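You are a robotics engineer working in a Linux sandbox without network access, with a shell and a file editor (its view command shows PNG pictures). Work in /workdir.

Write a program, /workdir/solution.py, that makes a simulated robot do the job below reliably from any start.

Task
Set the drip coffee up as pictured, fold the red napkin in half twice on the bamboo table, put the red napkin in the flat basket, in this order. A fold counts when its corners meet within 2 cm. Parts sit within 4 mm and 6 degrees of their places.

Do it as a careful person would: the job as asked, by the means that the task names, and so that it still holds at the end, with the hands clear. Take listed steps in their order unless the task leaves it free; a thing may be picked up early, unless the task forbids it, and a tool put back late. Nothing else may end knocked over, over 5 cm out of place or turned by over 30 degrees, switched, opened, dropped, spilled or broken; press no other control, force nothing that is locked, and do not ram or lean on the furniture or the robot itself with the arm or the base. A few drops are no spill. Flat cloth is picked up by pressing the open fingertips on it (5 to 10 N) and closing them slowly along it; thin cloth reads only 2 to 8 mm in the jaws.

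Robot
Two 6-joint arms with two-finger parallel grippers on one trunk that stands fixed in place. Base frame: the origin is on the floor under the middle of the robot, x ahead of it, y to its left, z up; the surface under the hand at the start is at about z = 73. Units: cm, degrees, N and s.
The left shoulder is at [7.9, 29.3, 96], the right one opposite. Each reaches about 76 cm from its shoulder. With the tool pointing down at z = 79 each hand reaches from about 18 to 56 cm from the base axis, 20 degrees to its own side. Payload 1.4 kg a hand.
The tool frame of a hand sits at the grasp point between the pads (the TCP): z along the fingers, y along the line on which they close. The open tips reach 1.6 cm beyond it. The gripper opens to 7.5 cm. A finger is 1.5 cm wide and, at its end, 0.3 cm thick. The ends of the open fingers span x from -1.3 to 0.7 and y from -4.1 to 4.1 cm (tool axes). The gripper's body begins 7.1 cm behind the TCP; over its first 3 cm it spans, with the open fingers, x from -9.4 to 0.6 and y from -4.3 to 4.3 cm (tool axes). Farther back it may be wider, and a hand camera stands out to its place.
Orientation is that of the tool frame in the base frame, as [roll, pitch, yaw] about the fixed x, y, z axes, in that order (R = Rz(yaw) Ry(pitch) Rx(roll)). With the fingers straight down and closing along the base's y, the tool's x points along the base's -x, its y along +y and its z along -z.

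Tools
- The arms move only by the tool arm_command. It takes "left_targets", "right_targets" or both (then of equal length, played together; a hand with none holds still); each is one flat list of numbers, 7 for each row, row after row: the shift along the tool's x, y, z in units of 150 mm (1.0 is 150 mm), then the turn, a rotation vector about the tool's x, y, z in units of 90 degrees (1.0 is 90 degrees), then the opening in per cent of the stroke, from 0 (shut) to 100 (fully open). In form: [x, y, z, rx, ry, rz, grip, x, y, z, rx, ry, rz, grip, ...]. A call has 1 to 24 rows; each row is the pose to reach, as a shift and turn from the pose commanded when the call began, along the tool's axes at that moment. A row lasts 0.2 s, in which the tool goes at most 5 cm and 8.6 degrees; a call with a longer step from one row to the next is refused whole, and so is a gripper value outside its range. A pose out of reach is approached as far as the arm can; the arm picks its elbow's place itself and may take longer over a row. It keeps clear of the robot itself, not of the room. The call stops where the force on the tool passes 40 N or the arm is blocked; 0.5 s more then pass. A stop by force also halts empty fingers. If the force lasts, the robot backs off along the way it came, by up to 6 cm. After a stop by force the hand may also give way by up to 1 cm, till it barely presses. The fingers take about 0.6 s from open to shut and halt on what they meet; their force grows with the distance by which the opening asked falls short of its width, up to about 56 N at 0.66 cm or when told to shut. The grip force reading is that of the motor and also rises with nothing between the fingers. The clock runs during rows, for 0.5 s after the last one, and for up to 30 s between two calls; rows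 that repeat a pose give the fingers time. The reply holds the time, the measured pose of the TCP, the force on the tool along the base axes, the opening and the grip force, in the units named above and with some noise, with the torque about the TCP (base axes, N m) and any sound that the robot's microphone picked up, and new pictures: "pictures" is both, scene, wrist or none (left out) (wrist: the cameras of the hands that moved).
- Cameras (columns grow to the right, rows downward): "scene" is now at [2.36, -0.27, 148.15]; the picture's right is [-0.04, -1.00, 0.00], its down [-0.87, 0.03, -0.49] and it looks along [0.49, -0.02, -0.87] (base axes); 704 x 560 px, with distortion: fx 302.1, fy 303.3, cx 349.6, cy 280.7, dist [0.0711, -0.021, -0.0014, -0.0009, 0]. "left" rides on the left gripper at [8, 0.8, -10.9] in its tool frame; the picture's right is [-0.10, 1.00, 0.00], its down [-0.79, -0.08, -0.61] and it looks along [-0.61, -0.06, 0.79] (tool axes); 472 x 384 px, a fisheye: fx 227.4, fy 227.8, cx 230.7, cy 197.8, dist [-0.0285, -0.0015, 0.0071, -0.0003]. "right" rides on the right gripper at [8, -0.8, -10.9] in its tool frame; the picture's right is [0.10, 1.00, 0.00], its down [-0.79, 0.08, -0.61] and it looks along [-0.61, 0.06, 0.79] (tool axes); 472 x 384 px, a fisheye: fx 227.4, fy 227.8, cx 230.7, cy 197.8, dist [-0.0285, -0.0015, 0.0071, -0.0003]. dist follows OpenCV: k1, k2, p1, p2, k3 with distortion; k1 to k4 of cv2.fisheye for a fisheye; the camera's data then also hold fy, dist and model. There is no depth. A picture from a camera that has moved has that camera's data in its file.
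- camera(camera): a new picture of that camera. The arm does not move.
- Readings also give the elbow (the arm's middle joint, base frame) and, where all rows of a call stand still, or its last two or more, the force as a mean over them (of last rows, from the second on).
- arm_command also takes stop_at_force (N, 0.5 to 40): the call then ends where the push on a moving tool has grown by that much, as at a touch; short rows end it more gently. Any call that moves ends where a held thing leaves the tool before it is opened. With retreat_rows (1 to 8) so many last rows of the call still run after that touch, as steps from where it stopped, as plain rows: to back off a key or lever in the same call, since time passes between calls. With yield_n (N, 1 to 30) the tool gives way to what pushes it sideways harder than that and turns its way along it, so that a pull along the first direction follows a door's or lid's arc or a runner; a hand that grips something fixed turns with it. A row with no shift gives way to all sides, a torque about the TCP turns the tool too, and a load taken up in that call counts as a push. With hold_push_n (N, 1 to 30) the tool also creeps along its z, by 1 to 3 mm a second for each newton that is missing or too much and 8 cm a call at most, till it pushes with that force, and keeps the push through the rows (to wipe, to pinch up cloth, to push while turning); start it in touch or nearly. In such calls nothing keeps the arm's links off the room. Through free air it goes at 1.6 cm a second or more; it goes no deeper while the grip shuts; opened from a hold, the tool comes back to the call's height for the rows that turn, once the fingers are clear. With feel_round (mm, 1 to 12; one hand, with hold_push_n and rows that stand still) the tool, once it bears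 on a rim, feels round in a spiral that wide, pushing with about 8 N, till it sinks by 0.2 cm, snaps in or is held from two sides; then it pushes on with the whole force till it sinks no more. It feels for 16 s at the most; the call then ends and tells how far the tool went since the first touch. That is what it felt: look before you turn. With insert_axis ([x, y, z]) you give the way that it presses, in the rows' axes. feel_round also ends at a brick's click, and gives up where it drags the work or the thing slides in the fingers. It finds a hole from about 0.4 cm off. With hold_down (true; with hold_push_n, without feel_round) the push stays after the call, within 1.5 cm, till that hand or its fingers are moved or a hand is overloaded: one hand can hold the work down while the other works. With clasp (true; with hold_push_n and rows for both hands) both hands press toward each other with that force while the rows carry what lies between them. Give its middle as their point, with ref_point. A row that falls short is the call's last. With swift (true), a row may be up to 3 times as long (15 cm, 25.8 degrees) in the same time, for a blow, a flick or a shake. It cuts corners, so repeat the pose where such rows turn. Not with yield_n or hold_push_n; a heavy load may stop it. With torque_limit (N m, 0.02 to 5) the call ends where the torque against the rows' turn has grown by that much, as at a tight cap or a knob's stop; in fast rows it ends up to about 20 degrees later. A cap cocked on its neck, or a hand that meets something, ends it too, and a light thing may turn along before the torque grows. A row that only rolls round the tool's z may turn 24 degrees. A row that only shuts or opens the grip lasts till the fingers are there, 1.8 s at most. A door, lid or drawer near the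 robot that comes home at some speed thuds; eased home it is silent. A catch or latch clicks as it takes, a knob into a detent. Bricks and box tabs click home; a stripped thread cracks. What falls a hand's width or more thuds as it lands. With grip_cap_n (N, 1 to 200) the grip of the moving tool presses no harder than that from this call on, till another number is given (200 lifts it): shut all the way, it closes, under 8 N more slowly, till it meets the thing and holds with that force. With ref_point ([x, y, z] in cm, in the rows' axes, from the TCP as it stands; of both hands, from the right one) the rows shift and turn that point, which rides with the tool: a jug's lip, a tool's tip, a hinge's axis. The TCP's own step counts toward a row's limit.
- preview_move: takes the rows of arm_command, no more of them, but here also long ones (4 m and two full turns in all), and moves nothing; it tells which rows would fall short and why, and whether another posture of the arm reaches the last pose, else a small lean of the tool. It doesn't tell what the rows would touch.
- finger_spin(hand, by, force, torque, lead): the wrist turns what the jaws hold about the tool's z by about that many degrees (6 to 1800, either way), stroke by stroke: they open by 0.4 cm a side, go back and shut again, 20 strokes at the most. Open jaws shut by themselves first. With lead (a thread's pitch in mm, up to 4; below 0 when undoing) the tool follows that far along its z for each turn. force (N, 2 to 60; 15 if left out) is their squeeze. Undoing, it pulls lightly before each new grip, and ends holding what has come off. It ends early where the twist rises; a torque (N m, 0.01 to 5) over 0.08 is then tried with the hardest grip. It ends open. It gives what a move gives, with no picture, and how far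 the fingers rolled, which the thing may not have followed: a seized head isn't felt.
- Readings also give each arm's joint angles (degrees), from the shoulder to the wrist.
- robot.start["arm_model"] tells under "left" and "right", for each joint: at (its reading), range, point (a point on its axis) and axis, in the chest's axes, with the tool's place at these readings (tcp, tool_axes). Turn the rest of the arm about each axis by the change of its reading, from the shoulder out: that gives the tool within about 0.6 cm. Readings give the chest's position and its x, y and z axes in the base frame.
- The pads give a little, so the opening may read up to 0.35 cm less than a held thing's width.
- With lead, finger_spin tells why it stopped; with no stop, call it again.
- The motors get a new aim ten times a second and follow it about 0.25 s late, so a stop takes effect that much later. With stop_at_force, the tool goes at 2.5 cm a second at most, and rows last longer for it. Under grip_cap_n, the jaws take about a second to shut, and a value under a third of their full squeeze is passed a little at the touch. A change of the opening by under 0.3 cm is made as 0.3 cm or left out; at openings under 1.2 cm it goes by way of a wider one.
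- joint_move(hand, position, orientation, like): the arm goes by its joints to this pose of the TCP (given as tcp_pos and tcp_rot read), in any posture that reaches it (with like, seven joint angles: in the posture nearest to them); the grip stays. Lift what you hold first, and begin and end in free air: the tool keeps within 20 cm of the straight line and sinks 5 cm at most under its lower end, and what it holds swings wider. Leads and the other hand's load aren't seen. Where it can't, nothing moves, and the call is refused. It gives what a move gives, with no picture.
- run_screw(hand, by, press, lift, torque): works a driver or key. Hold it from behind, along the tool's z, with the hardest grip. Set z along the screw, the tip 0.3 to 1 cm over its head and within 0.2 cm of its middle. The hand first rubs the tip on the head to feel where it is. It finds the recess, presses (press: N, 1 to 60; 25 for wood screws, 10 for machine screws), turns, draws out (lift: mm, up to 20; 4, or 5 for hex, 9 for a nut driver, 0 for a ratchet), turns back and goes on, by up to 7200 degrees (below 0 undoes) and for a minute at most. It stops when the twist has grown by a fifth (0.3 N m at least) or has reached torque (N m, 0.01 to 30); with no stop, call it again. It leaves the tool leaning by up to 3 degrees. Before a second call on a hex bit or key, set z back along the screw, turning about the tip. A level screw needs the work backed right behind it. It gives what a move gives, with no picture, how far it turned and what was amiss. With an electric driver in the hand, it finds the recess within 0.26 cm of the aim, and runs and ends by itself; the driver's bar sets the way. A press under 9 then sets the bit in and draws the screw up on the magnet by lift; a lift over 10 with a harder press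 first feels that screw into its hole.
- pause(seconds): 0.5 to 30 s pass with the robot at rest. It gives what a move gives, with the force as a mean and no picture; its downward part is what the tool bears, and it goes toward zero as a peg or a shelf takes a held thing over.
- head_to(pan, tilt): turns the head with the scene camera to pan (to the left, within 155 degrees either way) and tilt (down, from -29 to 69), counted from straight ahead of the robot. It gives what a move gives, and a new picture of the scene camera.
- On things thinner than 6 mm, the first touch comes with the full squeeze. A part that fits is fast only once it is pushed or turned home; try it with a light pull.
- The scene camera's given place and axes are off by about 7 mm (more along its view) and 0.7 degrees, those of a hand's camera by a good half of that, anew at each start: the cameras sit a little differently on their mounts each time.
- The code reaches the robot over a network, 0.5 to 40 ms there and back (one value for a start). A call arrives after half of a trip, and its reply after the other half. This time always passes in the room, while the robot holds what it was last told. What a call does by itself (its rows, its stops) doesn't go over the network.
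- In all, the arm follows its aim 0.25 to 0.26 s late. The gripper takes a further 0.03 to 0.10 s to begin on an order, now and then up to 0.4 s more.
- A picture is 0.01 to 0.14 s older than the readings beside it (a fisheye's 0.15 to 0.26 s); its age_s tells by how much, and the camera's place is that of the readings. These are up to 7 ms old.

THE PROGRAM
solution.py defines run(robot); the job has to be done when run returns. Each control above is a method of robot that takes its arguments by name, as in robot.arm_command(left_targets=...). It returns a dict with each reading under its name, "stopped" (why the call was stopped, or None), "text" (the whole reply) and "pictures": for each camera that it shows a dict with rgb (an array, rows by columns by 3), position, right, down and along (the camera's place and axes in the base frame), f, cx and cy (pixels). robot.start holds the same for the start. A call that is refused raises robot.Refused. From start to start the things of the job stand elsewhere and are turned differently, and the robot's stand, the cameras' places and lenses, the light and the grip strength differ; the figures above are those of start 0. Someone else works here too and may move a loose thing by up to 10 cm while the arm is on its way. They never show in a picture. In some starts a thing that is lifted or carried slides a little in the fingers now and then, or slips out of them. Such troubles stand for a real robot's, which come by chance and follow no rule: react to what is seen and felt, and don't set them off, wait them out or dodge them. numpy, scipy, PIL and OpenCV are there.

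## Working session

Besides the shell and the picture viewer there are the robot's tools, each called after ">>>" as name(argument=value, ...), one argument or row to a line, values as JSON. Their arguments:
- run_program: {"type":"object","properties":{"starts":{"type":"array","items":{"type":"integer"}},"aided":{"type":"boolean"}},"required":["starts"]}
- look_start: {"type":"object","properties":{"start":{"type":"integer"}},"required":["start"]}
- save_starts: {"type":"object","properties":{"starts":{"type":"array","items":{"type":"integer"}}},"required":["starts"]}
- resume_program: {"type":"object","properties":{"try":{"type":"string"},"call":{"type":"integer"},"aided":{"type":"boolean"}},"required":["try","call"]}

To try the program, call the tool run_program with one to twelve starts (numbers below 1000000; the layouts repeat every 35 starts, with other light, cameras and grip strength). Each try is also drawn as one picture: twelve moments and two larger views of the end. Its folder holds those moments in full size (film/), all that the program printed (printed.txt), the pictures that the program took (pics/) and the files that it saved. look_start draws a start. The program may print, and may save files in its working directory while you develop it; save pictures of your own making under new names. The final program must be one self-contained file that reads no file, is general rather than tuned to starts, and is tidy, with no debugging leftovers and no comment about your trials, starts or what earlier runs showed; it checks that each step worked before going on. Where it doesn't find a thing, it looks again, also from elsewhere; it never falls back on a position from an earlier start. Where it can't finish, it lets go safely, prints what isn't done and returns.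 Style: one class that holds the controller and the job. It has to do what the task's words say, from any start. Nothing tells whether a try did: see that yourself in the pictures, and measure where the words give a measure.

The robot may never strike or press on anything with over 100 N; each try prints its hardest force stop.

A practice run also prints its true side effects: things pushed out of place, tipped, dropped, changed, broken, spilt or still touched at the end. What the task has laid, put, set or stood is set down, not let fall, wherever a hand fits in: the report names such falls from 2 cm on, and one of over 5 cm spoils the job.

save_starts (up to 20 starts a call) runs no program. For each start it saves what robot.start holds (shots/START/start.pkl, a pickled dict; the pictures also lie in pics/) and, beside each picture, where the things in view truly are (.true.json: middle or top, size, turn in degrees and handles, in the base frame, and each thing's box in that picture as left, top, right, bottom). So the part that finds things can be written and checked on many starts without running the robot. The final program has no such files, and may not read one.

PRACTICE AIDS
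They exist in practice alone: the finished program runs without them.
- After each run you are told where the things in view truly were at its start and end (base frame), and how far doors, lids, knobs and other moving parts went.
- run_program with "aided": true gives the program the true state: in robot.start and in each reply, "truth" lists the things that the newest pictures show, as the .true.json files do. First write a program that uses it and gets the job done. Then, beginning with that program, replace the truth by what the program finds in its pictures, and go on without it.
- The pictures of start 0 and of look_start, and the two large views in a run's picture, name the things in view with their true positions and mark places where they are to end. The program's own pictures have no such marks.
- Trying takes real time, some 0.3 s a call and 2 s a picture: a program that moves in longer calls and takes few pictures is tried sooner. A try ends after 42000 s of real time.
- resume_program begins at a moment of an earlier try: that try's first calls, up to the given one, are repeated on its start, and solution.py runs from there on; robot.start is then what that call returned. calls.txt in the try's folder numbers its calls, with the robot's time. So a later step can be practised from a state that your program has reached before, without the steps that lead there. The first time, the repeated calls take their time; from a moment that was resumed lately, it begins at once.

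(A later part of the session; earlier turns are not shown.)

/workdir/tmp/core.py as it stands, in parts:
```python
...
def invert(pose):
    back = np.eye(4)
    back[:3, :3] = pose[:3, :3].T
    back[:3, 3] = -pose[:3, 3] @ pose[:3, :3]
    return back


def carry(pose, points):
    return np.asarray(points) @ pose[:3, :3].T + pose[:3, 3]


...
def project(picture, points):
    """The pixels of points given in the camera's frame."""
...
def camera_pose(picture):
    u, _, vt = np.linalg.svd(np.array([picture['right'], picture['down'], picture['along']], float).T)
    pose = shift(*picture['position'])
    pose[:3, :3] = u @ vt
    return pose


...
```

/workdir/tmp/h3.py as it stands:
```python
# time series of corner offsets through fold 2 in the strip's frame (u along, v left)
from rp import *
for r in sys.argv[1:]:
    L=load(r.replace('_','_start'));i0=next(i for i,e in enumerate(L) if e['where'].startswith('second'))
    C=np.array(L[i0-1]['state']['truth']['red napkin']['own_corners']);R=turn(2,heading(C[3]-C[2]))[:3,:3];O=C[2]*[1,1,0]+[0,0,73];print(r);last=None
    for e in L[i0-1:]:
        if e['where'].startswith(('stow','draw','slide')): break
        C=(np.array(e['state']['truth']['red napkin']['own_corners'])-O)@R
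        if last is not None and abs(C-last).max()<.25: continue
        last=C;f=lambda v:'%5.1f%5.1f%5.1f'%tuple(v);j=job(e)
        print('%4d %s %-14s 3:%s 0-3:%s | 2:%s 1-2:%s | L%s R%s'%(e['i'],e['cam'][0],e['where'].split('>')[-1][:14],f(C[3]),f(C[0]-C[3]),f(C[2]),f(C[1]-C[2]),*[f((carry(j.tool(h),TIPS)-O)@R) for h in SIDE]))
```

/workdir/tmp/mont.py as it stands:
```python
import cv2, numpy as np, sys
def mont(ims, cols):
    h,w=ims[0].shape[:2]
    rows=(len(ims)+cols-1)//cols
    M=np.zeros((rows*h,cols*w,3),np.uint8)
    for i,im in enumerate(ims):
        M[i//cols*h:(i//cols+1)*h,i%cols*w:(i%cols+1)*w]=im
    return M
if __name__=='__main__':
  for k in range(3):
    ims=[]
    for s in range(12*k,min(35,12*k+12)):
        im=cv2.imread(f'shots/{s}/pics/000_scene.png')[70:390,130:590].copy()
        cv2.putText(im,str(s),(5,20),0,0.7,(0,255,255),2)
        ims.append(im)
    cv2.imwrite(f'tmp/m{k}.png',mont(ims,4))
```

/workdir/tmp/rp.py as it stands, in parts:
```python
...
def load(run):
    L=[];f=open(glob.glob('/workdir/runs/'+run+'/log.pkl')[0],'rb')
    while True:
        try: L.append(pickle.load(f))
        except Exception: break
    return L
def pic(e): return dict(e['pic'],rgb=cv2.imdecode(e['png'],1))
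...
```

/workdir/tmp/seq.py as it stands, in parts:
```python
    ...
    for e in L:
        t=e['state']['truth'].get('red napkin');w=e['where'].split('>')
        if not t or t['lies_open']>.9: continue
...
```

View /workdir/tmp/a.png

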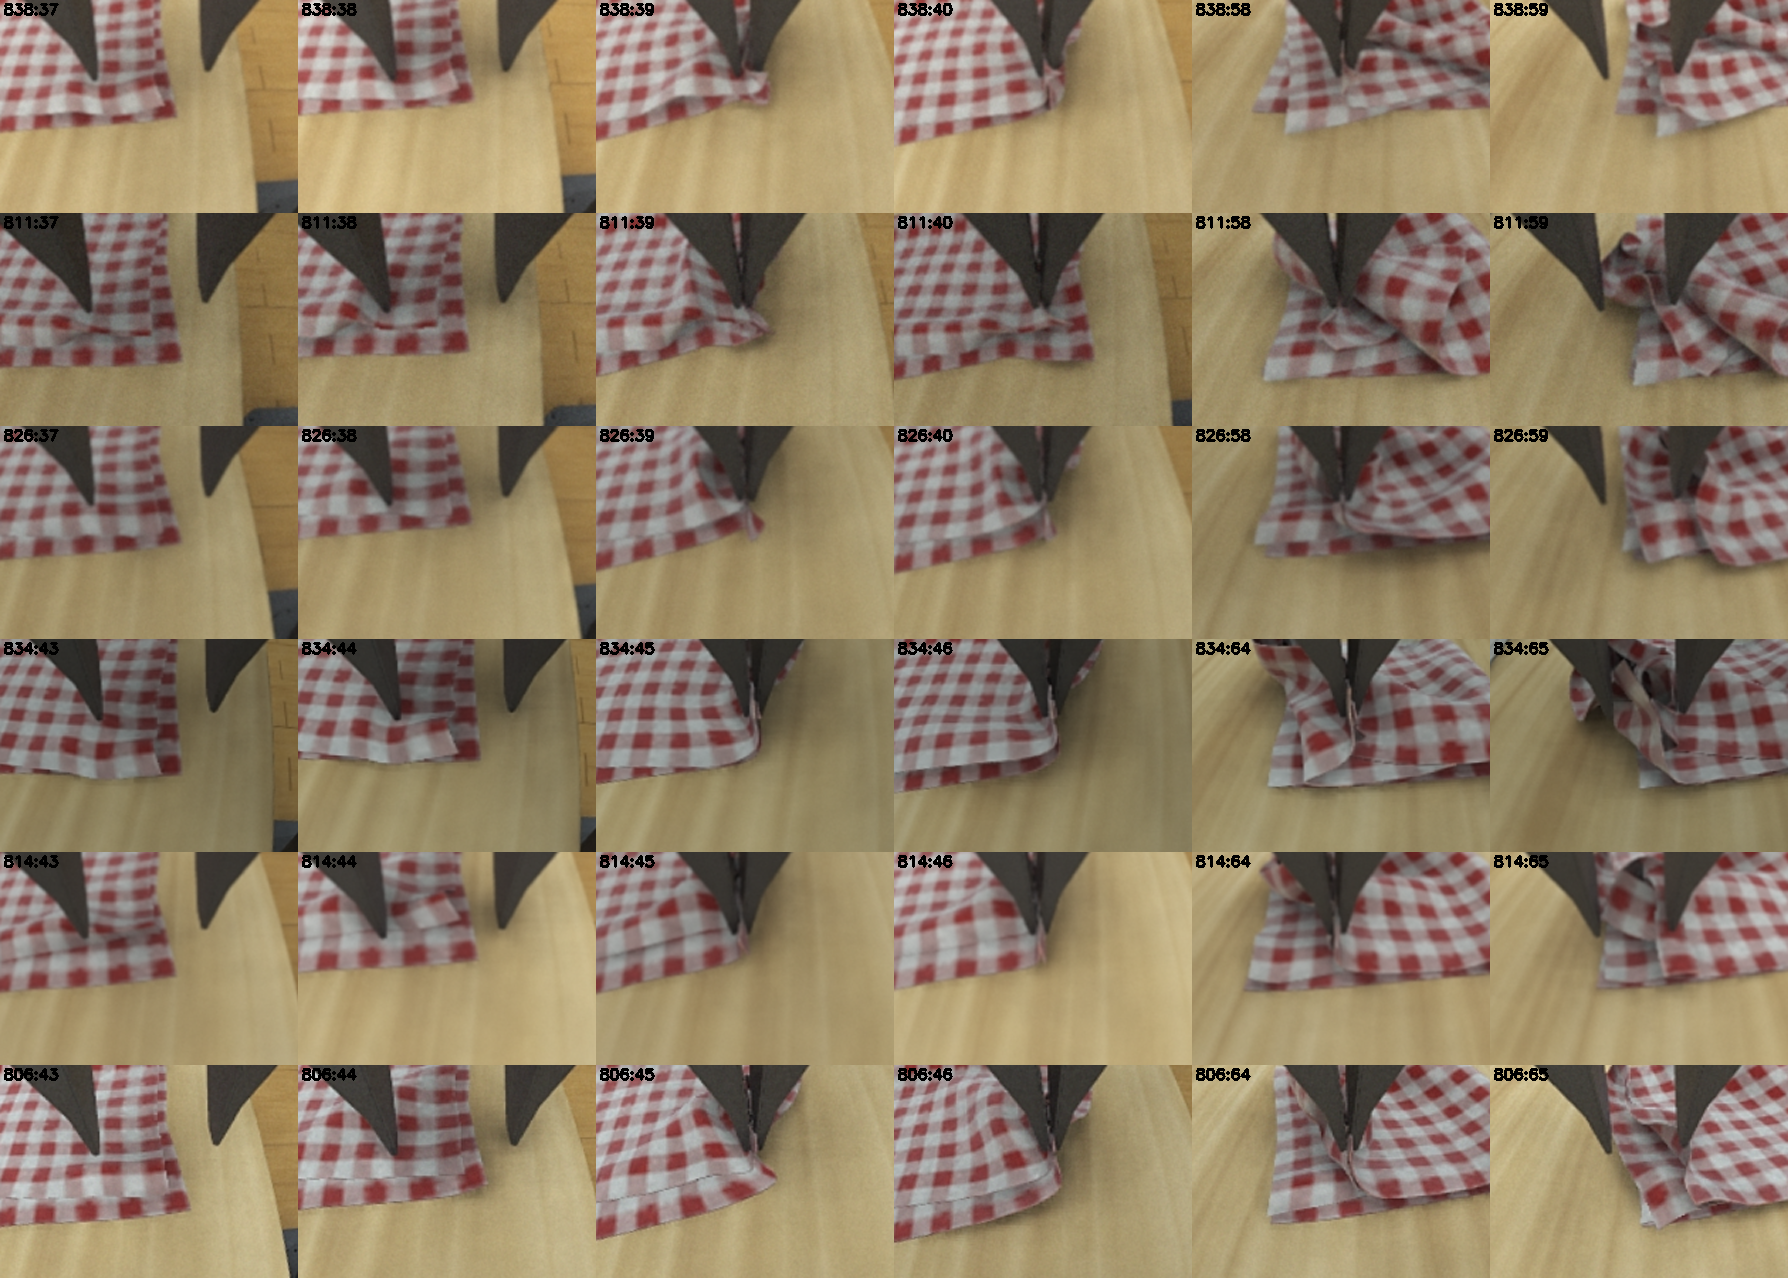

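```bash
cd /workdir/tmp; python3 h3.py 041_838 041_811 041_826 041_834 041_814 | cut -c1-150; for k in 838 811 826 834 814 806; do echo $k; grep -E "second_fold|@" ../runs/041_start$k/out.txt | sed -n '/second_fold/,$p' | grep -E "@ level l|@ pressed l|pinch l|pinch>rise l" | head -14| cut -c1-130 | awk '/@ level/{printf "%s ",$4;next}{print}' | sed -n '3,5p'; done
```

```text
041_838
  34 s survey         3: 30.3 -0.0  0.1 0-3: -0.2 -0.6  0.7 | 2:  0.0  0.0  0.1 1-2:  0.6 -0.6  0.3 | L -1.2 34.8 25.4 R-13.8-46.0 25.5
  39 l pinch          3: 29.9  0.3  0.1 0-3:  0.0 -0.6  0.5 | 2:  2.2 -1.9  0.6 1-2:  0.0 -0.6 -0.1 | L  2.4 -3.4  0.3 R-13.8-46.0 25.5
  40 l rise           3: 30.0  0.2  0.1 0-3: -0.1 -0.6  0.5 | 2:  3.0 -0.9  2.2 1-2: -0.9 -0.8 -0.4 | L  2.4 -2.6  1.6 R-13.8-46.0 25.5
  41 r travel         3: 29.9  0.3  0.1 0-3:  0.0 -0.6  0.5 | 2:  3.0 -0.8  1.3 1-2: -1.0  0.1  0.5 | L  2.6 -2.8  1.5 R -0.9-16.3  9.4
  47 l lead           3: 21.4  0.5  0.1 0-3: -1.7  1.3  0.1 | 2: -2.8 -7.2  0.7 1-2:  5.2  6.3 10.2 | L  2.9 -2.7 10.9 R  3.6 -9.7 11.3
  49 l lead           3: 21.4  0.5  0.1 0-3: -1.7  1.3  0.1 | 2: -1.4 -7.5  0.1 1-2:  8.0  6.4  7.2 | L  6.9 -2.7  6.6 R  7.7 -9.6  6.9
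  51 l lead           3: 21.4  0.5  0.1 0-3: -1.7  1.3  0.1 | 2:  3.5 -7.0  2.5 1-2:  9.4  7.9  0.9 | L 13.3 -0.3  2.6 R 14.4 -7.4  3.1
  53 l lead           3: 21.5  0.5  0.1 0-3: -1.8  1.7  0.1 | 2:  6.0 -5.8  1.8 1-2:  9.8  7.2  0.6 | L 16.1  0.2  1.7 R 16.9 -6.7  2.3
  56 r open_toward    3: 21.5  0.5  0.1 0-3: -1.8  1.7  0.1 | 2:  5.8 -5.5  1.7 1-2: 10.0  6.9  0.7 | L 16.1  0.2  1.7 R 19.7 -6.5  1.6
  59 l open_toward    3: 21.5  0.5  0.1 0-3: -1.8  1.8  0.0 | 2:  5.8 -5.5  1.7 1-2: 12.9  7.4  0.0 | L 19.4  0.2  1.7 R 11.2-22.3 17.2
  62 l touch          3: 21.7  0.4  0.1 0-3: -1.7  1.8  0.0 | 2:  5.9 -5.3  1.7 1-2: 13.2  7.1 -0.1 | L 14.0  1.0  0.1 R 11.2-22.4 17.2
  63 l smooth         3: 21.5  0.2  0.0 0-3: -1.9  1.8  0.1 | 2:  5.7 -5.7  1.7 1-2: 13.2  7.6 -0.6 | L 16.8  0.9 -0.1 R 11.2-22.4 17.3
041_811
  34 s survey         3: 30.2 -0.0  0.1 0-3:  0.8 -1.4  0.4 | 2:  0.0  0.0  0.1 1-2:  1.6 -2.6  0.1 | L  0.2 33.3 25.3 R-14.5-47.2 25.4
  38 l pressed        3: 30.2 -0.0  0.1 0-3:  0.7 -1.2  0.5 | 2:  0.3 -0.2  0.1 1-2:  1.5 -2.8  0.0 | L  2.8 -3.7  0.1 R-14.5-47.2 25.4
  39 l pinch          3: 29.7  0.2  0.1 0-3:  0.5 -0.9  0.4 | 2:  1.8 -1.9  0.0 1-2:  0.5 -1.0  0.1 | L  4.7 -4.5  0.2 R-14.5-47.2 25.4
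  40 l rise           3: 29.7  0.2  0.1 0-3:  0.5 -0.9  0.4 | 2:  0.7 -0.3  0.1 1-2:  0.7 -1.7  0.7 | L  4.3 -3.6  1.5 R-14.5-47.2 25.4
  41 r travel         3: 29.7  0.2  0.1 0-3:  0.5 -0.9  0.4 | 2:  0.7 -0.3  0.1 1-2:  1.0 -2.5  0.5 | L  4.5 -3.8  1.5 R  1.0-16.9  9.3
  45 r pinch          3: 29.8 -0.2  0.1 0-3:  0.5 -0.9  0.3 | 2:  0.5  0.5  0.2 1-2:  1.2 -3.5  0.4 | L  4.5 -3.7  1.4 R  2.8 -8.8  0.2
  47 l lead           3: 20.3  1.1  0.1 0-3: -0.1 -0.2  0.2 | 2:  0.7 -6.8  3.0 1-2: -0.1  6.4  7.0 | L  3.8 -2.2 11.0 R  3.8 -8.1 11.0
  49 l lead           3: 20.3  1.1  0.1 0-3: -0.1 -0.2  0.2 | 2:  3.8 -7.6  1.2 1-2:  1.5  7.3  4.9 | L  8.0 -2.2  6.7 R  9.2 -8.3  7.3
  51 l lead           3: 20.3  1.1  0.1 0-3: -0.1 -0.2  0.2 | 2:  6.6 -5.2  2.8 1-2:  6.9  6.1 -0.4 | L 14.8 -2.1  2.7 R 15.0 -8.0  2.8
  53 l lead           3: 20.3  1.1  0.1 0-3: -0.1  0.4  0.1 | 2:  9.7 -4.1  3.5 1-2:  7.1  5.0 -2.1 | L 17.6 -1.9  1.7 R 17.8 -7.8  1.8
  56 r open_toward    3: 20.3  1.1  0.1 0-3: -0.1  0.4  0.1 | 2:  9.9 -4.6  3.4 1-2:  6.9  5.6 -2.1 | L 17.7 -1.9  1.7 R 20.9 -7.5  1.8
  58 l lead           3: 20.3  1.1  0.1 0-3: -0.1  0.4  0.1 | 2:  9.9 -3.8  3.0 1-2:  7.0  5.0 -1.4 | L 17.9 -1.8  1.7 R 11.5-23.1 16.7
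  59 l open_toward    3: 20.3  1.1  0.1 0-3: -0.1  0.4  0.0 | 2: 11.6 -1.2  1.2 1-2:  5.5  2.9 -0.8 | L 21.0 -2.1  1.8 R 11.5-23.1 16.7
  62 l touch          3: 20.3  1.1  0.1 0-3: -0.2  0.5  0.0 | 2: 11.6 -1.0  0.5 1-2:  5.4  2.8 -0.2 | L 15.3  0.0  0.3 R 11.6-23.1 16.7
  63 l smooth         3: 20.3  1.0  0.1 0-3: -0.2  0.6  0.0 | 2: 11.6 -1.3  0.5 1-2:  5.4  2.9 -0.1 | L 18.3 -0.2  0.3 R 11.5-23.1 16.7
  64 l rise           3: 20.4  0.9  0.1 0-3: -0.3  0.7  0.0 | 2: 11.6 -1.3  0.8 1-2:  5.5  2.9 -0.5 | L 18.3  0.1  6.2 R 11.5-23.1 16.7
041_826
  34 s survey         3: 30.3 -0.0  0.1 0-3:  0.3 -1.4  0.5 | 2:  0.0  0.0  0.1 1-2:  0.8 -0.7  0.1 | L -7.9 30.1 25.4 R-18.7-50.8 25.4
  38 l pressed        3: 30.3 -0.0  0.1 0-3:  0.3 -1.4  0.5 | 2:  0.3 -0.1  0.1 1-2:  0.8 -0.5  0.1 | L  1.1 -1.3  0.0 R-18.7-50.8 25.4
  39 l pinch          3: 29.8  0.4  0.1 0-3:  0.5 -1.3  0.3 | 2:  3.6 -1.5  0.3 1-2:  0.0  0.0  0.6 | L  3.6 -2.2  0.1 R-18.7-50.8 25.4
  40 l rise           3: 29.7  0.4  0.1 0-3:  0.4 -1.2  0.2 | 2:  3.0 -0.7  1.3 1-2: -0.0 -0.1  0.5 | L  2.9 -1.5  1.1 R-18.7-50.8 25.4
  41 r travel         3: 29.6  0.4  0.1 0-3:  0.5 -1.1  0.2 | 2:  3.1 -1.0  0.9 1-2:  0.0  0.2  0.5 | L  3.1 -1.5  1.4 R  1.1-14.9  9.3
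  45 r pinch          3: 29.4  0.0  0.1 0-3:  0.5 -1.1  0.2 | 2:  3.1 -1.0  0.9 1-2:  0.0  0.2  0.5 | L  3.1 -1.4  1.3 R  2.5 -7.8  0.2
  47 l lead           3: 13.3  2.6  0.1 0-3:  0.6 -1.1  0.1 | 2: -2.1 -0.8 10.6 1-2:  0.0  0.2  0.2 | L -2.1 -1.5 10.9 R -1.8 -8.6 11.0
  49 l lead           3: 13.3  2.6  0.1 0-3:  0.6 -1.1  0.1 | 2:  2.6 -0.8  6.7 1-2:  0.0  0.1  0.3 | L  2.1 -1.3  6.5 R  2.3 -8.4  6.7
  51 l lead           3: 13.3  2.6  0.1 0-3:  0.6 -1.0  0.2 | 2:  7.2  1.5  2.9 1-2: -0.1  0.1  0.3 | L  6.6  1.1  2.6 R  6.7 -6.1  2.5
  53 l lead           3: 13.7  2.7  0.1 0-3:  0.6 -0.8  0.2 | 2: 10.0  2.0  2.0 1-2: -0.1  0.1  0.3 | L  9.3  1.7  1.8 R  9.3 -5.6  1.7
  59 l open_toward    3: 13.7  2.7  0.1 0-3:  0.5 -0.5  0.1 | 2: 10.2  4.0  0.8 1-2:  2.9 -0.4 -0.1 | L 12.6  1.6  1.7 R  5.2-21.3 16.8
  63 l smooth         3: 13.6  2.5  0.0 0-3:  0.5 -0.3  0.1 | 2: 10.3  4.0  0.2 1-2:  2.9 -0.6  0.4 | L  9.9  2.4 -0.1 R  5.2-21.3 16.8
041_834
  40 s survey         3: 30.3  0.0  0.1 0-3: -0.4 -0.7  0.2 | 2:  0.0  0.0  0.1 1-2:  0.9  0.1  0.2 | L  4.4 33.6 25.3 R-11.8-46.7 25.4
  45 l pinch          3: 29.6  0.5  0.1 0-3: -0.1 -0.6  0.2 | 2:  2.9 -1.8  1.5 1-2:  0.0 -0.4  1.4 | L  3.3 -4.0  0.1 R-11.8-46.8 25.4
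  46 l rise           3: 29.5  0.4  0.1 0-3: -0.1 -0.5  0.2 | 2:  2.8 -1.2  3.1 1-2:  0.0 -0.5  1.3 | L  3.3 -3.3  1.7 R-11.8-46.8 25.4
  47 r travel         3: 29.6  0.5  0.1 0-3: -0.1 -0.6  0.2 | 2:  3.3 -0.8  1.7 1-2:  0.1  0.3  1.3 | L  3.5 -3.4  1.4 R -0.1-16.5  9.2
  51 r pinch          3: 29.4 -1.0  0.1 0-3: -0.1 -0.5  0.1 | 2:  3.2 -0.7  1.7 1-2:  0.2  0.3  1.3 | L  3.5 -3.4  1.4 R  3.8 -9.2  0.2
  52 r rise           3: 28.8 -1.7  0.1 0-3: -0.1 -0.5  0.1 | 2:  3.2 -0.7  1.7 1-2:  0.2  0.3  1.3 | L  3.5 -3.4  1.4 R  2.8-10.1  1.5
  53 l lead           3: 22.1 -1.4  0.1 0-3:  0.0 -0.5  0.1 | 2:  6.6 -1.1 11.4 1-2:  0.1  0.3  1.4 | L  6.9 -3.6 11.0 R  7.4-10.2 11.2
  55 l lead           3: 22.1 -1.4  0.1 0-3:  0.0 -0.5  0.1 | 2: 11.9 -2.4  7.5 1-2:  0.2 -0.1  1.4 | L 12.6 -4.7  6.6 R 13.2-11.1  6.8
  57 l lead           3: 22.1 -1.4  0.1 0-3:  0.2 -0.1  0.0 | 2: 15.9 -2.2  3.4 1-2:  0.1  0.2  1.4 | L 16.6 -4.6  2.8 R 17.9-10.4  4.5
  59 l lead           3: 22.1 -1.4  0.1 0-3:  0.2  0.2  0.3 | 2: 18.6 -1.8  2.1 1-2:  0.2  0.4  1.3 | L 19.1 -4.1  1.7 R 20.4 -9.9  3.1
  63 r rise           3: 22.1 -1.4  0.1 0-3:  0.2  0.2  0.0 | 2: 18.5 -1.8  2.1 1-2:  0.3  0.4  1.4 | L 19.1 -4.2  1.9 R 22.0-10.9  8.1
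  64 l lead           3: 22.1 -1.4  0.1 0-3:  0.2  0.2  0.1 | 2: 18.6 -2.4  2.7 1-2:  0.2 -0.1  1.4 | L 19.4 -4.6  1.7 R 13.1-26.5 17.1
  65 l open_toward    3: 22.1 -1.4  0.1 0-3:  0.3  0.3  0.1 | 2: 21.4 -2.4  3.0 1-2:  1.2 -1.6  1.8 | L 22.5 -4.6  1.7 R 13.1-26.5 17.1
  66 l rise           3: 22.1 -1.4  0.1 0-3:  0.3  0.3  0.0 | 2: 18.3 -2.5  2.5 1-2:  7.6  2.0 -2.2 | L 22.4 -4.4  8.1 R 13.1-26.5 17.1
  69 l smooth         3: 22.2 -1.8  0.1 0-3:  0.3  0.3  0.1 | 2: 24.3 -3.9  0.3 1-2:  2.0  3.4 -0.1 | L 20.0 -3.1  0.3 R 13.2-26.5 17.1
  70 l rise           3: 22.2 -1.6  0.1 0-3:  0.3  0.3  0.0 | 2: 23.9 -3.1  0.6 1-2:  2.4  2.6 -0.3 | L 20.1 -2.7  6.1 R 13.2-26.5 17.1
041_814
  40 s survey         3: 30.1 -0.0  0.1 0-3: -0.8 -1.0  0.3 | 2:  0.0  0.0  0.1 1-2:  0.4 -2.7  0.1 | L-13.4 33.5 25.4 R-26.7-47.2 25.5
  44 l pressed        3: 30.0  0.0  0.1 0-3: -0.7 -0.9  0.3 | 2: -0.0 -0.1  0.1 1-2:  0.6 -1.8  0.6 | L  1.5 -2.2  0.1 R-26.7-47.2 25.5
  45 l pinch          3: 29.5  0.5  0.1 0-3: -0.6 -1.0  0.4 | 2:  3.1 -1.0  0.1 1-2: -0.1 -1.7  2.7 | L  3.4 -2.8  0.1 R-26.7-47.2 25.5
  46 l rise           3: 29.4  0.4  0.1 0-3: -0.5 -0.9  0.4 | 2:  2.7 -0.3  0.5 1-2: -0.2 -1.8  2.8 | L  2.9 -2.2  0.7 R-26.7-47.2 25.5
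  47 r travel         3: 29.3  0.4  0.1 0-3: -0.5 -0.9  0.4 | 2:  2.7 -0.9  0.0 1-2:  0.0  0.0  3.3 | L  3.0 -2.2  1.2 R  1.1-16.0  9.5
  53 l lead           3: 12.1  1.6  0.1 0-3: -0.5 -1.0  0.4 | 2: -3.2 -1.2  9.9 1-2:  0.0 -0.5  3.4 | L -2.9 -2.7 11.0 R -3.0-11.2 11.3
  55 l lead           3: 12.1  1.6  0.1 0-3: -0.5 -1.0  0.4 | 2:  1.0 -1.1  5.9 1-2:  0.0 -1.1  3.2 | L  1.2 -2.7  6.6 R  1.0-11.2  6.8
  57 l lead           3: 12.1  1.6  0.1 0-3: -0.5 -1.0  0.5 | 2:  5.5  0.8  2.0 1-2:  0.1 -1.1  3.3 | L  5.7 -0.7  2.7 R  5.8 -9.5  3.0
  59 l lead           3: 12.9  1.5  0.1 0-3: -0.2 -0.3  0.6 | 2:  8.4  1.1  1.0 1-2:  0.0 -1.1  3.3 | L  8.5 -0.4  1.8 R  8.1 -9.0  2.0
  64 l lead           3: 12.9  1.6  0.1 0-3: -0.3 -0.1  0.6 | 2:  8.5  1.4  1.2 1-2:  0.1 -1.2  3.2 | L  8.8 -0.2  1.8 R  0.9-24.4 16.7
  65 l open_toward    3: 12.9  1.6  0.1 0-3: -0.4 -0.0  0.5 | 2:  8.6  1.8  0.9 1-2:  3.8 -1.9  1.6 | L 11.3 -0.5  1.6 R  0.9-24.4 16.7
  66 l rise           3: 12.9  1.6  0.1 0-3: -0.4 -0.0  0.5 | 2:  8.2  1.9  1.3 1-2:  3.9 -2.0  1.5 | L 11.2 -0.6  7.9 R  1.0-24.4 16.8
  68 l touch          3: 13.0  1.4  0.1 0-3: -0.4 -0.0  0.6 | 2:  8.4  1.8  1.3 1-2:  4.0 -2.0  1.4 | L  6.1  0.5  0.3 R  1.0-24.4 16.8
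  69 l smooth         3: 12.8  1.1  0.1 0-3: -0.3 -0.1  0.3 | 2: 11.7  1.5  0.3 1-2:  1.5 -2.5  0.1 | L  9.2 -0.0  0.3 R  1.0-24.4 16.8
  70 l rise           3: 12.9  1.1  0.1 0-3: -0.4  0.1  0.4 | 2: 11.4  1.9  0.5 1-2:  1.6 -2.5  0.3 | L  9.2  0.4  5.7 R  1.0-24.4 16.8
  76 l pinch          3: 12.5  0.4  0.0 0-3: -0.5 -0.5  1.6 | 2: 12.3  0.1  1.4 1-2: -0.5 -0.5 -0.4 | L 12.3  0.1 -0.0 R-26.7-47.2 25.4
  78 l lead           3: 16.3  4.5  5.6 0-3: -0.5 -0.5  1.5 | 2: 16.1  4.2  7.0 1-2: -0.5 -0.6 -0.5 | L 16.2  4.1  5.6 R-26.8-47.2 25.4
  79 l lead           3: 20.2  7.8  2.3 0-3: -0.8 -0.7  1.3 | 2: 19.6  7.4  3.6 1-2: -0.5 -0.4 -0.6 | L 19.9  7.5  2.2 R-26.8-47.2 25.4
  80 l open_toward    3: 21.0  8.1  0.1 0-3: -0.6 -0.2  1.3 | 2: 19.8  8.9  1.0 1-2:  0.6 -1.4  0.2 | L 19.8  7.7  1.8 R-26.8-47.2 25.4
  86 l pressed        3: 21.0  8.2  0.1 0-3: -0.6 -0.0  1.2 | 2: 19.3  9.3  0.9 1-2:  1.0 -1.7  0.2 | L  9.7 -3.3  0.1 R-26.8-47.2 25.4
838
-0.62 0.36 @ pressed l obs 38 miss [0.06 0.04] z 0.21 roll 1.6 [ 0. 13.  0.]
#56 t137 w1149 second_fold>pinch l 17 [31.22  3.83 74.88] lag [0. 0. 0.] F [-3.2, 0.7, 8.8] gap 0.61 13.8 
#57 t139 w1178 second_fold>pinch>rise l 7 [31.1   4.58 76.23] lag [-0.11  0.75 -1.67] F [-0.6, 1.6, -1.1] gap 0.18 54.2 
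811
1.07 -0.36 0.26 @ pressed l obs 38 miss [ 0.01 -0.09] z 0.13 roll 1.8 [ 0. 13.  0.]
#57 t137 w1133 second_fold>pinch l 17 [32.9   4.66 74.78] lag [0. 0. 0.] F [-2.3, 0.8, 9.8] gap 0.16 24.9 
#58 t139 w1160 second_fold>pinch>rise l 7 [32.44  5.41 76.09] lag [-0.46  0.74 -1.63] F [0.4, -1.0, -1.2] gap 0.16 25.2 
826
0.41 @ pressed l obs 38 miss [-0.    0.09] z 0.04 roll 2.0 [ 0. 13.  0.]
#53 t129 w893 second_fold>pinch l 17 [37.29 10.57 74.67] lag [0. 0. 0.] F [-3.2, 0.8, 10.3] gap 0.2 56.8 
#54 t131 w913 second_fold>pinch>rise l 6 [36.61 11.08 75.73] lag [-0.65  0.55 -1.94] F [-0.4, 0.2, -1.1] gap 0.17 57.0 
834
-0.77 -0.19 @ pressed l obs 44 miss [0.17 0.05] z 0.12 roll 1.3 [ 5.37 10.13  0.  ]
#61 t150 w1200 second_fold>pinch l 17 [28.17  3.97 74.75] lag [0. 0. 0.] F [-1.8, -0.3, 9.9] gap 0.22 50.9 
#62 t152 w1225 second_fold>pinch>rise l 7 [27.98  4.59 76.3 ] lag [-0.19  0.6  -1.41] F [0.1, -0.2, -0.9] gap 0.22 50.9 
814
-0.68 -0.93 0.82 -0.64 -0.51 0.77 0.32 @ pressed l obs 44 miss [-0.12  0.1 ] z 0.07 roll 1.0 [ 0. 13.  0.]
#70 t164 w1228 second_fold>pinch l 17 [44.22  7.8  74.71] lag [0. 0. 0.] F [-2.4, 1.3, 8.7] gap 0.22 58.2 
#71 t166 w1253 second_fold>pinch>rise l 7 [43.68  8.27 75.3 ] lag [-0.55  0.45 -2.35] F [0.0, 0.4, -1.9] gap 0.2 57.9 
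806
-0.78 0.98 -0.62 -0.37 0.77 0.40 @ pressed l obs 44 miss [ 0.18 -0.06] z -0.00 roll 1.8 [ 0. 13.  0.]
#77 t175 w1294 second_fold>pinch l 17 [38.87  9.28 74.65] lag [0. 0. 0.] F [-1.9, 1.1, 9.6] gap 0.2 29.1 
#78 t177 w1315 second_fold>pinch>rise l 6 [38.21  9.85 75.91] lag [-0.66  0.57 -1.73] F [-0.3, -0.3, -0.4] gap 0.2 28.3 
```

```bash
cd /workdir/tmp; which gcc cc g++ clang tcc rustc go 2>/dev/null; python3 -c "import numba" 2>&1 | tail -1; for r in 034 037 038; do python3 sm.py $r F1 opn F2 2>&1 | cut -c1-125 | sed 's/, /,/g; s/  */ /g'; done
```

```text
ModuleNotFoundError: No module named 'numba'
612 {'low2': 5,'over2': -1.2,'thick': 0.25,'coffee': 0,'stop': 2} [] 
 F1 #30 a 10 0-3 0.4,-1.4,0.9 | 1-2 1.3,-2.4,0.1 
 opn#55 a 10 0-3 0.7,-1.0,0.3 | 1-2 1.9,-0.9,-1.3 | 2-3 -1.8,-0.8,2.2 MAX 3.2 xy 2.5
 F2 #65 a 15 0-3 0.5,-0.4,0.1 | 1-2 0.9,-1.0,-1.2 | 2-3 -0.9,-0.1,1.4 MAX 1.9 xy 1.4
616 {'low2': 2.5,'fore2': 1,'over2': -0.4,'coffee': 0,'stop': 2} [] 
 F1 #30 a 7 0-3 0.7,-1.6,0.3 | 1-2 1.8,-1.3,0.1 
 opn#53 a 18 0-3 0.4,-0.2,0.2 | 1-2 6.3,-2.4,-1.2 | 2-3 -4.9,-1.2,3.3 MAX 6.8 xy 6.7
 F2 #63 a 24 0-3 0.5,-0.2,0.0 | 1-2 0.8,0.5,1.9 | 2-3 1.8,-2.7,0.1 MAX 3.9 xy 3.3
621 {'low2': 5,'over2': -1.2,'order2': [['right'],['left']],'coffee': 0,'stop': 2} [] 
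 F1 #30 a 5 0-3 1.0,-1.6,0.4 | 1-2 1.7,-0.9,1.6 
 opn#57 a 6 0-3 1.0,-1.2,0.0 | 1-2 0.7,-0.3,-0.1 | 2-3 -0.4,-1.0,0.3 MAX 1.6 xy 1.6
 F2 #67 a 7 0-3 1.1,-1.0,0.0 | 1-2 0.3,-0.3,-0.1 | 2-3 0.0,-0.8,0.2 MAX 1.5 xy 1.5
628 {'thick': 0.25,'fore2': 1,'coffee': 0,'stop': 2} [] 
 F1 #30 a 8 0-3 -0.3,0.3,0.2 | 1-2 0.7,-0.9,0.2 
 opn#55 a 12 0-3 -0.2,0.6,0.1 | 1-2 2.3,-1.0,1.3 | 2-3 -3.8,1.4,1.4 MAX 4.3 xy 4.0
 F2 #65 a 14 0-3 -0.1,0.8,0.0 | 1-2 1.2,-0.5,-0.8 | 2-3 -0.1,1.7,0.8 MAX 1.9 xy 1.7
631 {'coffee': 0,'stop': 2} [] 
 F1 #30 a 13 0-3 0.2,-1.0,0.5 | 1-2 1.3,-1.4,0.3 
 opn#55 a 19 0-3 -0.0,0.2,0.2 | 1-2 2.0,-0.3,-1.5 | 2-3 -1.7,-0.9,2.7 MAX 3.3 xy 2.0
 F2 #65 a 20 0-3 -0.1,0.4,0.1 | 1-2 0.0,-0.2,-1.1 | 2-3 0.5,-0.8,1.2 MAX 1.7 xy 1.6
636 {'low2': 5,'over2': -1.2,'coffee': 0,'stop': 2} [] 
 F1 #30 a 6 0-3 1.9,-2.7,0.6 | 1-2 3.1,0.2,0.0 
 opn#55 a -4 0-3 1.7,-1.2,0.2 | 1-2 -5.9,-9.8,-1.0 | 2-3 0.8,-2.4,1.1 MAX 13.2 xy 13.2
 F2 #65 a -2 0-3 1.6,-0.6,0.0 | 1-2 -6.3,-10.1,-0.8 | 2-3 1.1,-2.0,0.9 MAX 13.3 xy 13.3
639 {'coffee': 0,'stop': 2} [] 
 F1 #30 a 9 0-3 -1.3,0.1,0.5 | 1-2 0.2,-2.3,0.2 
 opn#55 a 18 0-3 -1.2,1.1,0.0 | 1-2 2.8,-1.3,-0.8 | 2-3 -1.9,0.2,2.2 MAX 3.4 xy 3.1
 F2 #65 a 24 0-3 -1.2,1.2,0.0 | 1-2 1.7,-1.4,0.0 | 2-3 -0.6,0.4,1.3 MAX 3.4 xy 3.2
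642 {'order2': [['right'],['left']],'coffee': 0,'stop': 2} [] 
 F1 #30 a 12 0-3 -0.6,0.1,1.0 | 1-2 0.3,-0.8,0.1 
 opn#57 a 22 0-3 -0.3,0.8,0.2 | 1-2 3.5,-1.0,-1.8 | 2-3 -1.9,-0.3,2.5 MAX 4.0 xy 3.6
 F2 #67 a 26 0-3 -0.2,1.1,0.0 | 1-2 1.8,-1.2,-1.3 | 2-3 -0.0,0.2,1.6 MAX 3.0 xy 3.0
735 {'coffee': 0} ['the napkin does not lie fit for folding','the napkin does not lie fit for folding','the napkin does not
 F1 #30 a 23 0-3 2.2,-5.7,-1.0 | 1-2 15.5,0.1,2.4 
736 {'coffee': 0,'low1': 2,'way1': ((8,6.5),(3,3.2)),'fore2': 4.5} ["the napkin's corner is not where it was","the nap
 F1 #30 a 9 0-3 0.9,-2.3,0.6 | 1-2 1.5,-1.4,0.3 
 opn#57 a 10 0-3 0.8,-1.3,0.0 | 1-2 0.2,0.5,-1.4 | 2-3 -0.2,-0.3,1.5 MAX 2.1 xy 1.7
 F2 #62 a 13 0-3 0.8,-1.2,0.0 | 1-2 -1.1,0.8,0.1 | 2-3 1.1,-0.5,0.0 MAX 1.7 xy 1.7
737 {'coffee': 0,'low1': 2,'way1': ((8,6.5),(3,3.2)),'inset3': 4.5} ["the napkin's corner is not where it was","the na
 F1 #30 a 9 0-3 1.1,-2.5,0.6 | 1-2 2.1,-1.3,0.5 
 opn#57 a 33 0-3 1.7,-2.0,0.0 | 1-2 -1.1,-0.9,-1.4 | 2-3 -0.6,-0.8,2.4 MAX 3.5 xy 3.4
 F2 #62 a 36 0-3 1.7,-1.6,0.0 | 1-2 -2.4,-1.0,0.1 | 2-3 0.6,-0.6,0.3 MAX 3.5 xy 3.4
740 {'coffee': 0,'low1': 2,'way1': ((8,6.5),(3,3.2)),'fore2': 4.5,'inset3': 4.5} ['the napkin does not lie in the bask
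 F1 #30 a 13 0-3 0.5,-2.6,0.6 | 1-2 1.2,-1.8,0.1 
 opn#57 a 16 0-3 0.9,-1.9,0.1 | 1-2 1.4,-1.0,-0.6 | 2-3 -1.2,-0.3,1.1 MAX 2.9 xy 2.7
 F2 #62 a 18 0-3 0.9,-1.8,0.0 | 1-2 0.9,-0.9,-0.2 | 2-3 -1.0,0.4,0.3 MAX 2.9 xy 2.9
741 {'coffee': 0,'low1': 2,'way1': ((8,6.5),(3,3.2)),'up1': 10,'hold1': (5.4,3.5),'fo ["the napkin's corner is not w
 F1 #30 a 11 0-3 1.3,-4.4,1.3 | 1-2 2.4,-1.6,0.4 
 opn#57 a 6 0-3 1.7,-3.3,0.3 | 1-2 -0.3,-0.4,0.1 | 2-3 0.2,-0.7,0.6 MAX 3.7 xy 3.7
 F2 #62 a 8 0-3 1.8,-3.3,0.1 | 1-2 -0.8,-0.5,0.2 | 2-3 0.9,-0.6,0.1 MAX 3.7 xy 3.7
742 {'coffee': 0,'low1': 2,'way1': ((8,6.5),(3,3.2)),'up1': 10,'hold1': (5.4,3.5),'fo ["the napkin's corner is not w
 F1 #30 a 12 0-3 0.3,-3.1,0.3 | 1-2 1.7,-1.2,0.2 
 opn#57 a 15 0-3 0.4,-2.3,0.0 | 1-2 2.9,-0.4,-0.9 | 2-3 -2.9,0.5,1.1 MAX 4.5 xy 4.3
 F2 #62 a 17 0-3 0.5,-2.0,0.0 | 1-2 0.1,-0.8,-0.7 | 2-3 -0.1,1.3,0.8 MAX 3.5 xy 3.4
744 {'coffee': 0,'fore2': 4.5,'inset3': 4.5} ["the napkin's corner is not where it was","the napkin's corner is not where 
 F1 #30 a 11 0-3 1.0,-0.9,0.2 | 1-2 1.6,-0.3,0.3 
 opn#57 a 18 0-3 1.1,-0.1,0.0 | 1-2 0.3,2.2,-0.1 | 2-3 -0.0,-2.6,1.6 MAX 3.2 xy 2.7
 F2 #62 a 20 0-3 1.0,0.1,0.0 | 1-2 -0.0,2.2,0.3 | 2-3 0.4,-2.6,0.6 MAX 2.8 xy 2.7
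747 {'coffee': 0,'inset3': 4.5} ["the napkin's corner is not where it was","the napkin's corner is not where it was","the 
 F1 #30 a 8 0-3 0.8,-1.1,0.2 | 1-2 1.7,-0.2,0.3 
 opn#57 a 9 0-3 1.0,-0.7,0.0 | 1-2 0.0,2.2,0.2 | 2-3 0.5,-2.2,0.9 MAX 2.4 xy 2.2
 F2 #62 a 10 0-3 1.0,-0.6,0.0 | 1-2 -0.3,2.4,0.4 | 2-3 0.9,-2.2,0.4 MAX 2.4 xy 2.4
751 {'coffee': 0,'low1': 2,'way1': ((8,6.5),(3,3.2))} ["the napkin's corner is not where it was","the napkin's corner i
 F1 #30 a 9 0-3 0.7,-2.5,0.4 | 1-2 1.3,-1.8,0.3 
 opn#57 a 14 0-3 0.9,-1.9,0.1 | 1-2 1.7,0.6,-2.4 | 2-3 -1.9,-1.1,2.5 MAX 3.8 xy 2.9
 F2 #62 a 16 0-3 1.0,-1.7,0.1 | 1-2 0.2,-0.3,0.1 | 2-3 -0.5,0.1,0.0 MAX 2.4 xy 2.4
752 {'coffee': 0,'low1': 2,'way1': ((8,6.5),(3,3.2)),'up1': 10,'hold1': (5.4,3.5),'in ["the napkin's corner is not w
 F1 #30 a 11 0-3 0.1,-2.7,1.0 | 1-2 1.3,-2.1,0.3 
 opn#57 a 13 0-3 0.2,-1.4,0.2 | 1-2 1.6,-1.7,-0.1 | 2-3 -0.3,0.1,0.5 MAX 2.3 xy 2.3
 F2 #62 a 17 0-3 0.1,-1.3,0.1 | 1-2 1.3,-2.0,0.0 | 2-3 -0.0,0.3,0.0 MAX 2.3 xy 2.3
756 {'coffee': 0,'low1': 2,'way1': ((8,6.5),(3,3.2)),'up1': 10,'hold1': (5.4,3.5)} ["the napkin's corner is not where
 F1 #30 a 7 0-3 -1.4,-3.5,2.5 | 1-2 1.3,-2.5,0.2 
 opn#57 a 13 0-3 0.2,-2.6,0.9 | 1-2 3.3,-1.7,-0.8 | 2-3 -1.7,-0.3,2.1 MAX 3.8 xy 3.7
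 F2 #62 a 15 0-3 0.3,-2.4,0.1 | 1-2 0.6,-1.8,-0.8 | 2-3 1.1,-0.0,0.8 MAX 2.6 xy 2.6
758 {'coffee': 0,'fore2': 4.5} ['the arm did not get to where it was sent',"the napkin's corner is not where it was","the 
 F1 #30 a 9 0-3 1.1,-2.2,0.4 | 1-2 2.9,-1.1,1.8 
 opn#57 a 2 0-3 1.6,-1.6,0.2 | 1-2 0.9,0.9,-1.0 | 2-3 -1.0,-1.2,1.5 MAX 2.9 xy 2.6
 F2 #62 a 5 0-3 1.6,-1.0,0.1 | 1-2 0.0,1.2,-0.5 | 2-3 -0.1,-1.1,1.1 MAX 2.1 xy 2.1
770 {} ['the fingers did not catch the napkin','Done.'] 
 F1 #157 a 9 0-3 0.3,-1.2,0.1 | 1-2 0.9,-1.6,0.3 
 F2 #203 a 20 0-3 0.6,-0.0,0.1 | 1-2 0.5,1.0,0.0 | 2-3 1.1,0.2,0.2 MAX 2.0 xy 2.0
 opn#198 a 19 0-3 0.5,0.0,0.0 | 1-2 1.8,0.7,-2.3 | 2-3 -0.3,0.2,2.3 MAX 3.0 xy 2.0
772 {'inset3': 4.5} ['the napkin does not lie in the basket','Not done: putting the napkin in the basket'] 
 F1 #110 a 10 0-3 0.1,-1.5,0.1 | 1-2 1.1,-1.4,0.2 
 opn#137 a 24 0-3 0.7,0.1,0.0 | 1-2 1.0,0.2,-0.6 | 2-3 -0.4,-0.0,0.7 MAX 1.4 xy 1.2
 F2 #142 a 27 0-3 2.1,-0.8,0.0 | 1-2 0.3,0.6,-0.3 | 2-3 2.7,-1.8,0.3 MAX 3.2 xy 3.2
773 {'deep3': 7.2,'iron': 0} ['the fingers did not catch the napkin','the napkin does not lie in the basket','Not done: pu
 F1 #120 a 9 0-3 0.4,-0.8,0.4 | 1-2 1.0,-1.3,0.3 
 F2 #166 a 15 0-3 0.5,-0.0,0.1 | 1-2 0.6,1.5,-0.4 | 2-3 0.8,-0.2,0.5 MAX 1.9 xy 1.9
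 opn#161 a 13 0-3 0.5,-0.0,0.1 | 1-2 0.7,1.7,-0.9 | 2-3 0.6,-0.6,1.0 MAX 2.0 xy 1.8
776 {'gap3': 6.5,'deep3': 9.5,'iron': 0} ['Done.'] 
 F1 #109 a 11 0-3 0.9,-1.9,0.6 | 1-2 1.2,-1.1,0.4 
 opn#136 a 14 0-3 0.8,-0.3,0.0 | 1-2 1.0,0.7,-0.2 | 2-3 -0.4,-1.2,0.5 MAX 1.6 xy 1.5
 F2 #141 a 15 0-3 0.8,-0.2,0.0 | 1-2 0.8,-0.0,-0.1 | 2-3 -0.1,-0.5,0.2 MAX 1.0 xy 0.9
777 {} ['the tumbler has been moved','Done.'] 
 F1 #139 a 13 0-3 -0.4,-0.6,0.1 | 1-2 0.9,-1.0,0.5 
 opn#166 a 30 0-3 -0.2,-0.4,0.1 | 1-2 5.9,1.8,-3.9 | 2-3 -5.2,-1.6,3.9 MAX 7.3 xy 6.2
 F2 #171 a 31 0-3 -0.2,-0.3,0.1 | 1-2 -0.7,1.8,0.0 | 2-3 1.7,-1.4,0.0 MAX 2.2 xy 2.2
778 {'inset3': 4.5} ['the lid does not go into its place','the napkin does not lie in the basket','Not done: putting the na
 F1 #189 a 8 0-3 -0.1,-1.1,0.2 | 1-2 0.8,-1.8,0.2 
 opn#216 a 12 0-3 0.0,-0.3,0.0 | 1-2 0.9,-2.8,2.1 | 2-3 -1.3,0.7,1.6 MAX 4.3 xy 3.0
 F2 #221 a 14 0-3 0.1,-0.2,0.0 | 1-2 2.3,-2.4,1.5 | 2-3 -0.6,1.0,0.0 MAX 3.7 xy 3.3
779 {'deep3': 7.2,'iron': 0} ['the napkin does not lie in the basket','Not done: putting the napkin in the basket'] 
 F1 #115 a 9 0-3 0.1,-0.8,0.9 | 1-2 1.0,-1.4,0.3 
 opn#142 a 14 0-3 0.7,-0.1,0.0 | 1-2 1.4,0.9,-0.5 | 2-3 -0.6,-0.7,0.7 MAX 1.7 xy 1.6
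 F2 #147 a 16 0-3 0.8,0.1,0.0 | 1-2 0.1,0.9,-1.0 | 2-3 0.9,-0.6,1.2 MAX 1.6 xy 1.0
783 {'gap3': 6.5,'deep3': 9.5,'iron': 0} ['Done.'] 
 F1 #105 a 9 0-3 -0.2,-0.8,0.1 | 1-2 0.6,-2.4,0.5 
 opn#132 a 20 0-3 -0.1,0.3,0.2 | 1-2 4.4,-3.2,-1.2 | 2-3 -2.4,0.6,1.2 MAX 5.6 xy 5.4
 F2 #137 a 21 0-3 -0.1,0.3,0.1 | 1-2 2.8,-1.6,-1.2 | 2-3 -0.6,-0.2,1.2 MAX 3.5 xy 3.2
786 {} ['the napkin does not lie in the basket','Not done: putting the napkin in the basket'] 
 F1 #104 a 12 0-3 1.0,-1.9,0.6 | 1-2 1.6,-0.3,0.4 
 opn#131 a 16 0-3 1.3,-0.5,0.0 | 1-2 1.0,2.2,-0.1 | 2-3 0.3,-1.4,0.6 MAX 2.4 xy 2.4
 F2 #136 a 17 0-3 1.3,-0.4,0.0 | 1-2 -1.1,3.5,0.6 | 2-3 2.4,-2.6,0.0 MAX 3.7 xy 3.7
792 {'inset3': 4.5} ['the napkin does not lie in the basket','Not done: putting the napkin in the basket'] 
 F1 #151 a 9 0-3 0.1,-1.3,0.2 | 1-2 1.1,-2.1,0.2 
 opn#178 a 11 0-3 -0.2,0.0,0.1 | 1-2 2.9,-1.4,-0.9 | 2-3 -1.9,1.1,0.9 MAX 3.3 xy 3.2
 F2 #183 a 13 0-3 -0.1,0.0,0.1 | 1-2 3.2,-1.6,-0.4 | 2-3 -1.6,1.3,0.6 MAX 3.6 xy 3.6
796 {'deep3': 7.2,'iron': 0} ['the phin slipped out of the fingers','the phin has been moved','the phin slipped out of the
 F1 #128 a 7 0-3 -0.5,-0.1,1.1 | 1-2 2.2,-0.5,1.9 
 opn#155 a 16 0-3 0.1,0.4,1.0 | 1-2 3.2,0.4,-0.8 | 2-3 -2.1,-0.0,0.8 MAX 3.4 xy 3.3
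 F2 #160 a 18 0-3 0.4,0.6,0.4 | 1-2 2.6,-0.1,-0.7 | 2-3 -0.5,0.5,0.7 MAX 2.7 xy 2.6
799 {'gap3': 6.5,'deep3': 9.5,'iron': 0} ['the phin slipped out of the fingers','the press is not between the fingers','D
 F1 #145 a 7 0-3 -0.7,-3.2,0.1 | 1-2 2.2,0.3,0.4 
 opn#172 a 15 0-3 0.0,-3.3,0.0 | 1-2 2.7,1.9,-1.8 | 2-3 -2.8,0.3,2.2 MAX 5.5 xy 5.4
 F2 #177 a 17 0-3 0.1,-3.4,0.0 | 1-2 -1.5,1.4,0.0 | 2-3 0.9,1.3,0.7 MAX 6.1 xy 6.1
```

```bash
cd /workdir/tmp; cat > f14.py <<'E'
# f14.py run:obs,obs ... zoomed wrist pictures / scene crops round the napkin
from rp import *
ims=[]
for a in sys.argv[2:]:
    run,obs=a.split(':');L=load(run.replace('_','_start'))
    for i in obs.split(','):
        e=L[int(i)];p=pic(e);im=p['rgb'][...,::-1]
        if e['cam']=='scene':
            u=project(p,carry(invert(camera_pose(p)),e['state']['truth']['red napkin']['centre'])).astype(int);im=cv2.resize(im[max(u[1]-54,0):u[1]+54,max(u[0]-60,0):u[0]+60],(300,270),interpolation=cv2.INTER_CUBIC)
        else: im=cv2.resize(im[40:265,110:360][::-1,::-1],(300,270),interpolation=cv2.INTER_CUBIC)
        cv2.putText(im,'%s:%d'%(run[4:],e['i']),(3,14),0,.5,(0,0,0),2);ims.append(im)
cv2.imwrite('/workdir/tmp/a.png',mont(ims,int(sys.argv[1])))
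E
python3 f14.py 6 041_805:66,68,70,72,73,74 041_814:74,76,78,80,81,82 041_831:74,76,78,80,81,82 041_821:82,84,86,88,89,90
```

```text
(no output)
```

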